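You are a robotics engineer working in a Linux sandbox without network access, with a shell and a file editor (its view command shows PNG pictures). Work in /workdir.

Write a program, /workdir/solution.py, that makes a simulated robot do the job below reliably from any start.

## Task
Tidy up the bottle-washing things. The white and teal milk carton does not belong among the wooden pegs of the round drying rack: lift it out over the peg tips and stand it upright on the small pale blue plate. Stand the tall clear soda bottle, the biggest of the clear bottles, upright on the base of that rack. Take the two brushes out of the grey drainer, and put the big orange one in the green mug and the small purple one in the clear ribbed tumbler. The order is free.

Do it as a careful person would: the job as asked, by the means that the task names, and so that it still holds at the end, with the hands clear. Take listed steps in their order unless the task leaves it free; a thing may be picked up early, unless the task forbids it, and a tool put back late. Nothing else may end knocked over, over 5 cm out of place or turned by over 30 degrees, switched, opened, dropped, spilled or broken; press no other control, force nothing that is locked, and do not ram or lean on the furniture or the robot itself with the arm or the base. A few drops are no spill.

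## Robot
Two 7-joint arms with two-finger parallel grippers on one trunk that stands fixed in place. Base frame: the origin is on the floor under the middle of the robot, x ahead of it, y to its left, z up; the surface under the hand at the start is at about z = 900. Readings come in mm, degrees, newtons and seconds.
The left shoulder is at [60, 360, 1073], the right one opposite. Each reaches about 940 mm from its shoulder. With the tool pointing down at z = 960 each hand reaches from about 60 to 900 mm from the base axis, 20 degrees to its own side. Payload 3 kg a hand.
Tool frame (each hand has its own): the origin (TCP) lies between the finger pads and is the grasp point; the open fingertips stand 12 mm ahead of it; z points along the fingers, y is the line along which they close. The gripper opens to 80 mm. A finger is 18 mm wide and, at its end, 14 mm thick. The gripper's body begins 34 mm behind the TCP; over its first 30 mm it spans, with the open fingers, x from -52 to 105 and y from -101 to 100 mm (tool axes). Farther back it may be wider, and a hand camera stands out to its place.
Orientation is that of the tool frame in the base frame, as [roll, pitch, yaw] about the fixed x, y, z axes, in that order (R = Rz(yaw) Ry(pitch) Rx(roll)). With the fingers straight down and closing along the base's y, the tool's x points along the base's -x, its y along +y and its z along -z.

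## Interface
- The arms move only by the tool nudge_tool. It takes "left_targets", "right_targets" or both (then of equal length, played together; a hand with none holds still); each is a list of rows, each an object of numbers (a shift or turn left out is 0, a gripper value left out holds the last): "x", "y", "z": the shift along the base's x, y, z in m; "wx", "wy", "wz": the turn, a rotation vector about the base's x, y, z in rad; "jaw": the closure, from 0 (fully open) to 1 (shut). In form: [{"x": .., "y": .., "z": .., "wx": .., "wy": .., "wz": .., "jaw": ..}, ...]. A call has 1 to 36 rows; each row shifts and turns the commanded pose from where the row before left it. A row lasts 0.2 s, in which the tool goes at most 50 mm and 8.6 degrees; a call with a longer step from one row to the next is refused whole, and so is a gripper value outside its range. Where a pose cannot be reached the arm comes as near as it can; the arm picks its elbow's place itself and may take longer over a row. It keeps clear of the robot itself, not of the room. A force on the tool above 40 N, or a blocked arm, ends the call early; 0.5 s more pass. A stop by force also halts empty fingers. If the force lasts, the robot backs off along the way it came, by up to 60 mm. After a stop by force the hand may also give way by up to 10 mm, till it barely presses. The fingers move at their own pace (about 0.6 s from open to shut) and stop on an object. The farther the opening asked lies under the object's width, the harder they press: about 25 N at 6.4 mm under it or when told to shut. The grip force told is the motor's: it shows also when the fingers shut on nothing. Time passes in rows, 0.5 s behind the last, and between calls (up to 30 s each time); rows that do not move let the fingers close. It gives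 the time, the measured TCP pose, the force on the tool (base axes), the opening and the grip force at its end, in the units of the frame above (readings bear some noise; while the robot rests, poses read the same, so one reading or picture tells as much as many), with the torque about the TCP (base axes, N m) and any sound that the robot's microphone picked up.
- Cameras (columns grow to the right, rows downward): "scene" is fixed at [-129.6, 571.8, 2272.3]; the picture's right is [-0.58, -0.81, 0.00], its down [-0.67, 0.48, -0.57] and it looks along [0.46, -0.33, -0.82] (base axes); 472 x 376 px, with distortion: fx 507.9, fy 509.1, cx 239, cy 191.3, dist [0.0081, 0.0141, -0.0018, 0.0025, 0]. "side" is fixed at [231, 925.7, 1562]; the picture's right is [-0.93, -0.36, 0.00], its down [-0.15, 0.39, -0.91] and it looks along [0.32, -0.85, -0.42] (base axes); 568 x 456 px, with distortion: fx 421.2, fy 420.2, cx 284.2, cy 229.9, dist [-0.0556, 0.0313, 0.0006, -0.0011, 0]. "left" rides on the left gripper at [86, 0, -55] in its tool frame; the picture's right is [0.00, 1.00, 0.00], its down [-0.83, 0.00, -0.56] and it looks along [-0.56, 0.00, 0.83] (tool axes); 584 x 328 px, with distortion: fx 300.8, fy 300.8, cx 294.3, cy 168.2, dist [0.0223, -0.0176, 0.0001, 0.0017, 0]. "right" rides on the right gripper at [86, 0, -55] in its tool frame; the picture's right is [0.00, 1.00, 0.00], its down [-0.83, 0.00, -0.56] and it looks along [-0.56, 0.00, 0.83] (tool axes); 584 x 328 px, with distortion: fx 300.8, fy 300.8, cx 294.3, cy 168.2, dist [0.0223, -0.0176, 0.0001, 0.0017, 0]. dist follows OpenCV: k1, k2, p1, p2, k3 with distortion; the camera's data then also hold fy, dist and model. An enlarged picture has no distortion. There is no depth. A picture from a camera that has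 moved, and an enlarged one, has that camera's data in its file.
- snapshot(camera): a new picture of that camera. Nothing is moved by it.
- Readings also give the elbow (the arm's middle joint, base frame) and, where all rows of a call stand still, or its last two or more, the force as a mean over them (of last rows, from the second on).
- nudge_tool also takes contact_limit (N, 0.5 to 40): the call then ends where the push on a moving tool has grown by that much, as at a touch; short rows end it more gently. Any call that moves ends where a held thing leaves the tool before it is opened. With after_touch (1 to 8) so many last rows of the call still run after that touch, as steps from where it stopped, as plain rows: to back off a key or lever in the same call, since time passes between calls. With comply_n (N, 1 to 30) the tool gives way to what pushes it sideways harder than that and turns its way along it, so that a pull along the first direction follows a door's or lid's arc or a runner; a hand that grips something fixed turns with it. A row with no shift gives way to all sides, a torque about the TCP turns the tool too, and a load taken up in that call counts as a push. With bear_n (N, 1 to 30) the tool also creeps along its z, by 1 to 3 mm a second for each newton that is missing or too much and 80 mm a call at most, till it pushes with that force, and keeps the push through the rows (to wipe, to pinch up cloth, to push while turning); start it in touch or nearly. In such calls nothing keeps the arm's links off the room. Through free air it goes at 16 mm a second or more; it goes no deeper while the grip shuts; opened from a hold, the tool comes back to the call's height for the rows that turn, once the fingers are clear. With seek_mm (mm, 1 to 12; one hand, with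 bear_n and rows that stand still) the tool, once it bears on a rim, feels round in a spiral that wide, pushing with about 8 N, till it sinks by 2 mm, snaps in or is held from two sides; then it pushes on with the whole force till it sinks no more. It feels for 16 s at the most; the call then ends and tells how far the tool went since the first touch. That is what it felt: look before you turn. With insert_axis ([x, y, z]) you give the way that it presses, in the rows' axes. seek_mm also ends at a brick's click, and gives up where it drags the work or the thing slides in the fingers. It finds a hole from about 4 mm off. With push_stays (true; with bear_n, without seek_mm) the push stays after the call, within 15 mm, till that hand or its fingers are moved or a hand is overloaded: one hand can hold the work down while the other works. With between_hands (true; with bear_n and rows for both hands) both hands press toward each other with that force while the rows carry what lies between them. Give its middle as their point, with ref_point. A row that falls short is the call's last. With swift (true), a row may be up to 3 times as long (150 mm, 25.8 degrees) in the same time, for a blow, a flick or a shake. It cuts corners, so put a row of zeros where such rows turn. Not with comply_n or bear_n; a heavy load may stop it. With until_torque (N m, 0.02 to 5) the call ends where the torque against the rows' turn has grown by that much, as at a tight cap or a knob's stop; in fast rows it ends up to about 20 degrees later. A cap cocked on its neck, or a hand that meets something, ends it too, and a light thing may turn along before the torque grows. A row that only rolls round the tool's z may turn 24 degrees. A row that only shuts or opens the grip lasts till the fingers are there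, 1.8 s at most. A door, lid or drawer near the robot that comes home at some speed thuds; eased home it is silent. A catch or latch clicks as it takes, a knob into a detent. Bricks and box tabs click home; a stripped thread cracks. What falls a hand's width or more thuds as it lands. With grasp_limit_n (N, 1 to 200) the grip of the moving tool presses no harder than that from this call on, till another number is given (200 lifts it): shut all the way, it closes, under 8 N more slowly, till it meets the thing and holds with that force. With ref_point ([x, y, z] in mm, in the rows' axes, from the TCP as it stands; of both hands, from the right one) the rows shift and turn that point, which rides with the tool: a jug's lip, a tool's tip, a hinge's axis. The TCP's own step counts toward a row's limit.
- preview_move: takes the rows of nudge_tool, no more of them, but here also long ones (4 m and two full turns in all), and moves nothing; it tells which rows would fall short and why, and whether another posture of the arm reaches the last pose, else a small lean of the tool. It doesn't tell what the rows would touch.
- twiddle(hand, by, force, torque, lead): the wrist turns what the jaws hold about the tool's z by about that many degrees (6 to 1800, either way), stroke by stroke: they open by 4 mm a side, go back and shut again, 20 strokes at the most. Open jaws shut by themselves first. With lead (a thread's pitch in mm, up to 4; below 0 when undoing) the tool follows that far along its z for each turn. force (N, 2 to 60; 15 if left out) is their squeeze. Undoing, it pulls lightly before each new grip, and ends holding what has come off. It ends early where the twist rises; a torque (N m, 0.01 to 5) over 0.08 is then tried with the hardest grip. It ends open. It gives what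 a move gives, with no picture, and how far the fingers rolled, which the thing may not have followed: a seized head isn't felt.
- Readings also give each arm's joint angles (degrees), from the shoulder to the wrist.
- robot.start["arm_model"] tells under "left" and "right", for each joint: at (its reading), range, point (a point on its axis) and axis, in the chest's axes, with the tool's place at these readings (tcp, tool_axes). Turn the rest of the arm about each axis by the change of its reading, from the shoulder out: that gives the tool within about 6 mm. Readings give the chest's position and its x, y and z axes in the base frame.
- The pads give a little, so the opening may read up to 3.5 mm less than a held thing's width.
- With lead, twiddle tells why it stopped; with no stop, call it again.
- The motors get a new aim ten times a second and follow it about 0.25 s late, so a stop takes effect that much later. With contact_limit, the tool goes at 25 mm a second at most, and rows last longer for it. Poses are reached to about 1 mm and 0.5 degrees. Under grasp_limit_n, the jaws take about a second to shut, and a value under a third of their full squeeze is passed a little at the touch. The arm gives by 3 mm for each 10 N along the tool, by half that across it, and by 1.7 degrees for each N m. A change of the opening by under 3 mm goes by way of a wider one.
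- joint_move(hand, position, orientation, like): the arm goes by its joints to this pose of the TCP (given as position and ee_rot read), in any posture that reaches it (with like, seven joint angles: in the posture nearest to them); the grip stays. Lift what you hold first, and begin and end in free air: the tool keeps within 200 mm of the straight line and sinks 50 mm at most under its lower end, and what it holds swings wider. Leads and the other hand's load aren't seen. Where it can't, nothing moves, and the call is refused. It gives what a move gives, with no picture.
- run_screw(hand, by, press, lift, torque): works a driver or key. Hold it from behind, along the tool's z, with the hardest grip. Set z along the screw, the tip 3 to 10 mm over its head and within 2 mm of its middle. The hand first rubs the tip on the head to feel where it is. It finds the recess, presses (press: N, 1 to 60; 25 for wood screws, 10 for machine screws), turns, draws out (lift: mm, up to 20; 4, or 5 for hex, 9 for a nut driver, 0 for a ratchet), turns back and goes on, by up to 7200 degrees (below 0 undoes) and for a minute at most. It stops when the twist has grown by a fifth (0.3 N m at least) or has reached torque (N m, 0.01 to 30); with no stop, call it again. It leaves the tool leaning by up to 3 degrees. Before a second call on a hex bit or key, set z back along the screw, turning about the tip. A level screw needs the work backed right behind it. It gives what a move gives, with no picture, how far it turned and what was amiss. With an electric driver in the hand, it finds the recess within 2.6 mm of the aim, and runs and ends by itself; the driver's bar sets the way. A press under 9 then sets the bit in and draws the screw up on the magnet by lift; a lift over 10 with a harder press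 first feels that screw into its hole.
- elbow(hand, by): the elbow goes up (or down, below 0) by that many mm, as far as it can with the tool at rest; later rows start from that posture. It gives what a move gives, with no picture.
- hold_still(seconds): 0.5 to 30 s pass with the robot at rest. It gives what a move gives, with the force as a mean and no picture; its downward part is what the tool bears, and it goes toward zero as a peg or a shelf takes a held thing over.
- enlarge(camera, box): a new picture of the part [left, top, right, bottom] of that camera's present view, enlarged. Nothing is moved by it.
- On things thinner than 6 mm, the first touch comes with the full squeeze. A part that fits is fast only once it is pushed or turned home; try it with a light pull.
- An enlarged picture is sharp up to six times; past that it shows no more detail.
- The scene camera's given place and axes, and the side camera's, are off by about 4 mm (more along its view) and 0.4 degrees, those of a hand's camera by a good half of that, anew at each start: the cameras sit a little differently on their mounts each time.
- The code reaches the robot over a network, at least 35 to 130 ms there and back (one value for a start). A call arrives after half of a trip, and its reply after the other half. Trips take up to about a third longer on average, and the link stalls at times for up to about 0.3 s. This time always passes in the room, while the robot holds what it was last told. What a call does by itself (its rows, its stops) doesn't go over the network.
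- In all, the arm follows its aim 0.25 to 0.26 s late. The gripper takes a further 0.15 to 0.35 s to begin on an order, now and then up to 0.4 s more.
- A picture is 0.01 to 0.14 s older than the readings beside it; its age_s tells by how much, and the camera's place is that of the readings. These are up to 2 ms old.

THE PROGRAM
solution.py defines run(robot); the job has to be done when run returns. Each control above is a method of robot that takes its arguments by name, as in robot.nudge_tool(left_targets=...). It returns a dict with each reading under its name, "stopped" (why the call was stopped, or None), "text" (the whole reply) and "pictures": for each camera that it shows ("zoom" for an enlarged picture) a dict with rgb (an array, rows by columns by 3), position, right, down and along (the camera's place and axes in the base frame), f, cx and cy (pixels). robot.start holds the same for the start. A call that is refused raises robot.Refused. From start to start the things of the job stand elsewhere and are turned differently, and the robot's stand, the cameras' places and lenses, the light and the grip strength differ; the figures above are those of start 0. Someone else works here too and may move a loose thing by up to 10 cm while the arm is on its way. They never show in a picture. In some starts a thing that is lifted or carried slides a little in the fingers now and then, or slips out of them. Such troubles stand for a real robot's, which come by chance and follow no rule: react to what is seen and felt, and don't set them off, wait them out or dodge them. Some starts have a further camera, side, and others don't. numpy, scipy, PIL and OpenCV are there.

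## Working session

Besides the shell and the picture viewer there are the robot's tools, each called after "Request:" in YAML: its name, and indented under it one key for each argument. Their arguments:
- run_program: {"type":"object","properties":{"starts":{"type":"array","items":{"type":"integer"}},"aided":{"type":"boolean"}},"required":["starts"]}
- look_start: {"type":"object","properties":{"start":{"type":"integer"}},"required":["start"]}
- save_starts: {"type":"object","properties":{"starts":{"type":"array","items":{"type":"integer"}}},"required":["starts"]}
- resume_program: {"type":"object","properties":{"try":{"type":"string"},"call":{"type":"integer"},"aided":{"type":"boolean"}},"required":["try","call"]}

Start 0 reads:
time: 0.0
left_position: [352.2, 211.0, 1452.0]
left_ee_rot: [180.0, 0.0, 180.0]
left_ft_force: [-0.5, -0.2, 0.6]
left_torque: [-0.01, 0.0, 0.01]
left_gripper_width: 79.8
left_gripper_force: 0.0
left_joint angles: [12.7, -24.1, 8.4, 83.7, 4.0, 120.2, 22.3]
left_elbow: [3.8, 360.9, 1396.3]
right_position: [457.4, -161.5, 1367.5]
right_ee_rot: [180.0, 0.0, -180.0]
right_ft_force: [0.3, -0.2, -0.4]
right_torque: [-0.02, -0.01, -0.01]
right_gripper_width: 80.1
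right_gripper_force: 0.2
right_joint angles: [12.7, -14.1, 11.0, 89.4, 2.8, 104.4, 24.1]
right_elbow: [59.0, -343.4, 1399.2]
chest position: [-0.1, 0.2, 1073.1]
chest axes: [[1.0, -0.0002, 0.0], [0.0002, 1.0, 0.0], [0.0, 0.0, 1.0]]
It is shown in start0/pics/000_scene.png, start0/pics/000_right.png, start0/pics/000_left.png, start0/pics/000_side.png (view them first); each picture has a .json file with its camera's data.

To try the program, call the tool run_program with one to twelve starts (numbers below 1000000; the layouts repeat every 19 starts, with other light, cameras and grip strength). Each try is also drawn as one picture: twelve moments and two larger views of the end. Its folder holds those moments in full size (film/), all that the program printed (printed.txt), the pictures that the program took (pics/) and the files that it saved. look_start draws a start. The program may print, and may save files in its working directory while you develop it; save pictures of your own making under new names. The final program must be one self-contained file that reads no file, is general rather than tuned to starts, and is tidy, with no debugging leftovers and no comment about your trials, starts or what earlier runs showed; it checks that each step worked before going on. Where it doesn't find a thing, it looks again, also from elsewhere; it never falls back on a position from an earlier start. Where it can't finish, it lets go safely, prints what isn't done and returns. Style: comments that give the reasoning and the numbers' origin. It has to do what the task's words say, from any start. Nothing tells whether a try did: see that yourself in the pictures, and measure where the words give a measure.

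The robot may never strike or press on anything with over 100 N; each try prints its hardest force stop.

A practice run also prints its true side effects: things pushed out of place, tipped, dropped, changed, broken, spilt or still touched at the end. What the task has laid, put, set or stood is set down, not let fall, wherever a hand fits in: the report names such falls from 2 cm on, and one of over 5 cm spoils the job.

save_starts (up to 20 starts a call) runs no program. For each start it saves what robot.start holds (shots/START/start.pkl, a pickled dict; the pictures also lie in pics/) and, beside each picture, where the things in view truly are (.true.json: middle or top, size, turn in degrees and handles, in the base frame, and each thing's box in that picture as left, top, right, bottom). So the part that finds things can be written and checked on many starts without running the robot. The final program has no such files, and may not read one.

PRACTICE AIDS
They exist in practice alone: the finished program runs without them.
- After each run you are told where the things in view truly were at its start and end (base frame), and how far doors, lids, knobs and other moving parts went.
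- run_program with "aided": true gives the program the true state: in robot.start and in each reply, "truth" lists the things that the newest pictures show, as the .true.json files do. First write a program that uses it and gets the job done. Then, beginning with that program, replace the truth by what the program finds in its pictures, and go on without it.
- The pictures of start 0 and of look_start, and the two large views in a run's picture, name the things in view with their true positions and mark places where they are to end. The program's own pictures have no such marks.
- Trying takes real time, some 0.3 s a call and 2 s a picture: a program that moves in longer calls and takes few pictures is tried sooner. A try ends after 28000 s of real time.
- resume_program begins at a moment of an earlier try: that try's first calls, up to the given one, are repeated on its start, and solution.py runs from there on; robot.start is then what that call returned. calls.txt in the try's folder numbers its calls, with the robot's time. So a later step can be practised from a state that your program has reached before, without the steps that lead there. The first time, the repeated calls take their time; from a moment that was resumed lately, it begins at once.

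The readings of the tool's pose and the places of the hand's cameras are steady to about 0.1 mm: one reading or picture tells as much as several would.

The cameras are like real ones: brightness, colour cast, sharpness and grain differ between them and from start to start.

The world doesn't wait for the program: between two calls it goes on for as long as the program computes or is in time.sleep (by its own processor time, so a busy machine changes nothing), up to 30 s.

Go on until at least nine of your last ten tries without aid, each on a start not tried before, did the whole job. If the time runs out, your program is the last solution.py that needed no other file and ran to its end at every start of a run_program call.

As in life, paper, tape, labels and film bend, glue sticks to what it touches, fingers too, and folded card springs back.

```bash
cd /workdir; ls -laR . | head -50; cat start0/pics/*.json; nproc; free -g; python3 -c "import cv2, scipy, numpy; print(cv2.__version__, scipy.__version__, numpy.__version__)"; pip list 2>/dev/null
```

```text
.:
total 16
drwxr-xr-x  4 agent agent 4096 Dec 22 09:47 .
drwxr-xr-x 22 root  root  4096 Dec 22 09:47 ..
drwxr-xr-x  2 agent agent 4096 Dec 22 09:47 pics
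drwxr-xr-x  3 agent agent 4096 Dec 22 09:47 start0

./pics:
total 8
drwxr-xr-x 2 agent agent 4096 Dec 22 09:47 .
drwxr-xr-x 4 agent agent 4096 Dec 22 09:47 ..

./start0:
total 12
drwxr-xr-x 3 agent agent 4096 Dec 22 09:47 .
drwxr-xr-x 4 agent agent 4096 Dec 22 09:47 ..
drwxr-xr-x 2 agent agent 4096 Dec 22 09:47 pics

./start0/pics:
total 1236
drwxr-xr-x 2 agent agent   4096 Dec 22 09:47 .
drwxr-xr-x 3 agent agent   4096 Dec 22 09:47 ..
-rw-r--r-- 1 agent agent    269 Jan  1  1970 000_left.json
-rw-r--r-- 1 agent agent 264430 Jan  1  1970 000_left.png
-rw-r--r-- 1 agent agent    272 Jan  1  1970 000_right.json
-rw-r--r-- 1 agent agent 267275 Jan  1  1970 000_right.png
-rw-r--r-- 1 agent agent    276 Jan  1  1970 000_scene.json
-rw-r--r-- 1 agent agent 280561 Jan  1  1970 000_scene.png
-rw-r--r-- 1 agent agent    276 Jan  1  1970 000_side.json
-rw-r--r-- 1 agent agent 421166 Jan  1  1970 000_side.png
{"position": [267.2, 210.8, 1506.5], "right": [0.0009, 1.0, 0.0007], "down": [0.8265, -0.0011, 0.563], "along": [0.563, 0.0001, -0.8265], "f": 300.8, "cx": 294.3, "cy": 168.2, "fy": 300.8, "dist": [0.0223, -0.0176, 0.0001, 0.0017, 0], "model": "radial", "age_s": 0.018}{"position": [370.7, -161.2, 1422.1], "right": [0.0006, 1.0, 0.0007], "down": [0.8267, -0.0009, 0.5626], "along": [0.5626, 0.0002, -0.8267], "f": 300.8, "cx": 294.3, "cy": 168.2, "fy": 300.8, "dist": [0.0223, -0.0176, 0.0001, 0.0017, 0], "model": "radial", "age_s": 0.039}{"position": [-129.6, 571.8, 2272.3], "right": [-0.5805, -0.8142, 0.0], "down": [-0.6714, 0.4787, -0.5658], "along": [0.4607, -0.3285, -0.8245], "f": 507.9, "cx": 239.0, "cy": 191.3, "fy": 509.1, "dist": [0.0081, 0.0141, -0.0018, 0.0025, 0], "model": "radial", "age_s": 0.038}{"position": [231.0, 925.7, 1562.0], "right": [-0.9345, -0.3559, 0.0], "down":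 [-0.1499, 0.3938, -0.9069], "along": [0.3227, -0.8475, -0.4214], "f": 421.2, "cx": 284.2, "cy": 229.9, "fy": 420.2, "dist": [-0.0556, 0.0313, 0.0006, -0.0011, 0], "model": "radial", "age_s": 0.035}2
               total        used        free      shared  buff/cache   available
Mem:               3           0           3           0           0           3
Swap:              0           0           0
4.12.0 1.16.1 2.3.5
```

View /workdir/start0/pics/000_scene.png

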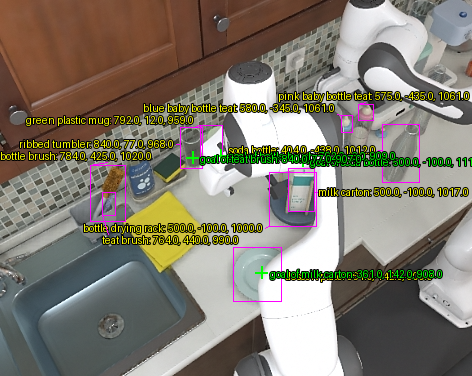

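View /workdir/start0/pics/000_right.png

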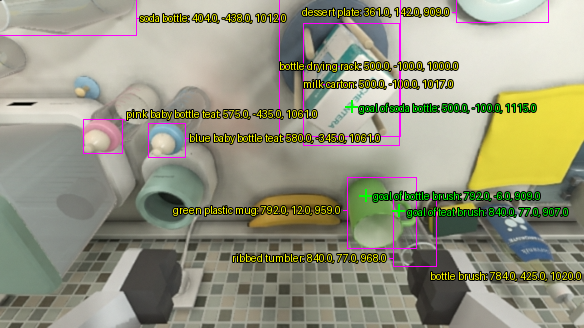

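View /workdir/start0/pics/000_left.png

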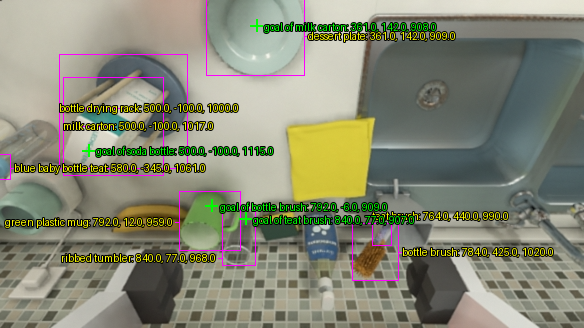

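View /workdir/start0/pics/000_side.png

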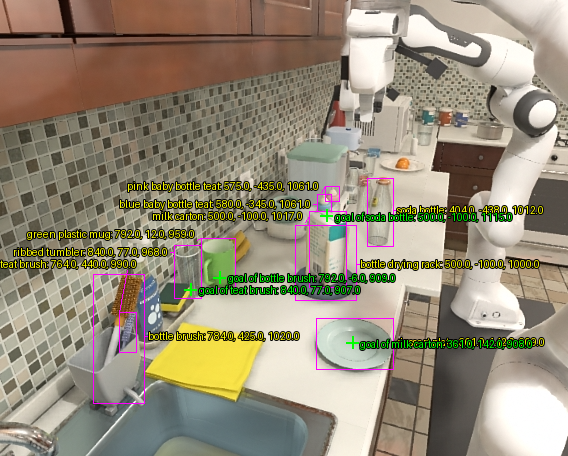

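Request:
save_starts:
  starts: [0,1,2,3,4,5,6,7,8,9,10,11,12,13,14,15,16,17,18]

```text
shots/0: start.pkl, pics/000_scene.true.json, pics/000_right.true.json, pics/000_left.true.json, pics/000_side.true.json
shots/1: start.pkl, pics/000_scene.true.json, pics/000_right.true.json, pics/000_left.true.json, pics/000_side.true.json
shots/2: start.pkl, pics/000_scene.true.json, pics/000_right.true.json, pics/000_left.true.json, pics/000_side.true.json
shots/3: start.pkl, pics/000_scene.true.json, pics/000_right.true.json, pics/000_left.true.json, pics/000_side.true.json
shots/4: start.pkl, pics/000_scene.true.json, pics/000_right.true.json, pics/000_left.true.json, pics/000_side.true.json
shots/5: start.pkl, pics/000_scene.true.json, pics/000_right.true.json, pics/000_left.true.json, pics/000_side.true.json
shots/6: start.pkl, pics/000_scene.true.json, pics/000_right.true.json, pics/000_left.true.json, pics/000_side.true.json
shots/7: start.pkl, pics/000_scene.true.json, pics/000_right.true.json, pics/000_left.true.json, pics/000_side.true.json
shots/8: start.pkl, pics/000_scene.true.json, pics/000_right.true.json, pics/000_left.true.json, pics/000_side.true.json
shots/9: start.pkl, pics/000_scene.true.json, pics/000_right.true.json, pics/000_left.true.json, pics/000_side.true.json
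shots/10: start.pkl, pics/000_scene.true.json, pics/000_right.true.json, pics/000_left.true.json, pics/000_side.true.json
shots/11: start.pkl, pics/000_scene.true.json, pics/000_right.true.json, pics/000_left.true.json, pics/000_side.true.json
shots/12: start.pkl, pics/000_scene.true.json, pics/000_right.true.json, pics/000_left.true.json, pics/000_side.true.json
shots/13: start.pkl, pics/000_scene.true.json, pics/000_right.true.json, pics/000_left.true.json, pics/000_side.true.json
shots/14: start.pkl, pics/000_scene.true.json, pics/000_right.true.json, pics/000_left.true.json, pics/000_side.true.json
shots/15: start.pkl, pics/000_scene.true.json, pics/000_right.true.json, pics/000_left.true.json, pics/000_side.true.json
shots/16: start.pkl, pics/000_scene.true.json, pics/000_right.true.json, pics/000_left.true.json, pics/000_side.true.json
shots/17: start.pkl, pics/000_scene.true.json, pics/000_right.true.json, pics/000_left.true.json, pics/000_side.true.json
shots/18: start.pkl, pics/000_scene.true.json, pics/000_right.true.json, pics/000_left.true.json, pics/000_side.true.json
```

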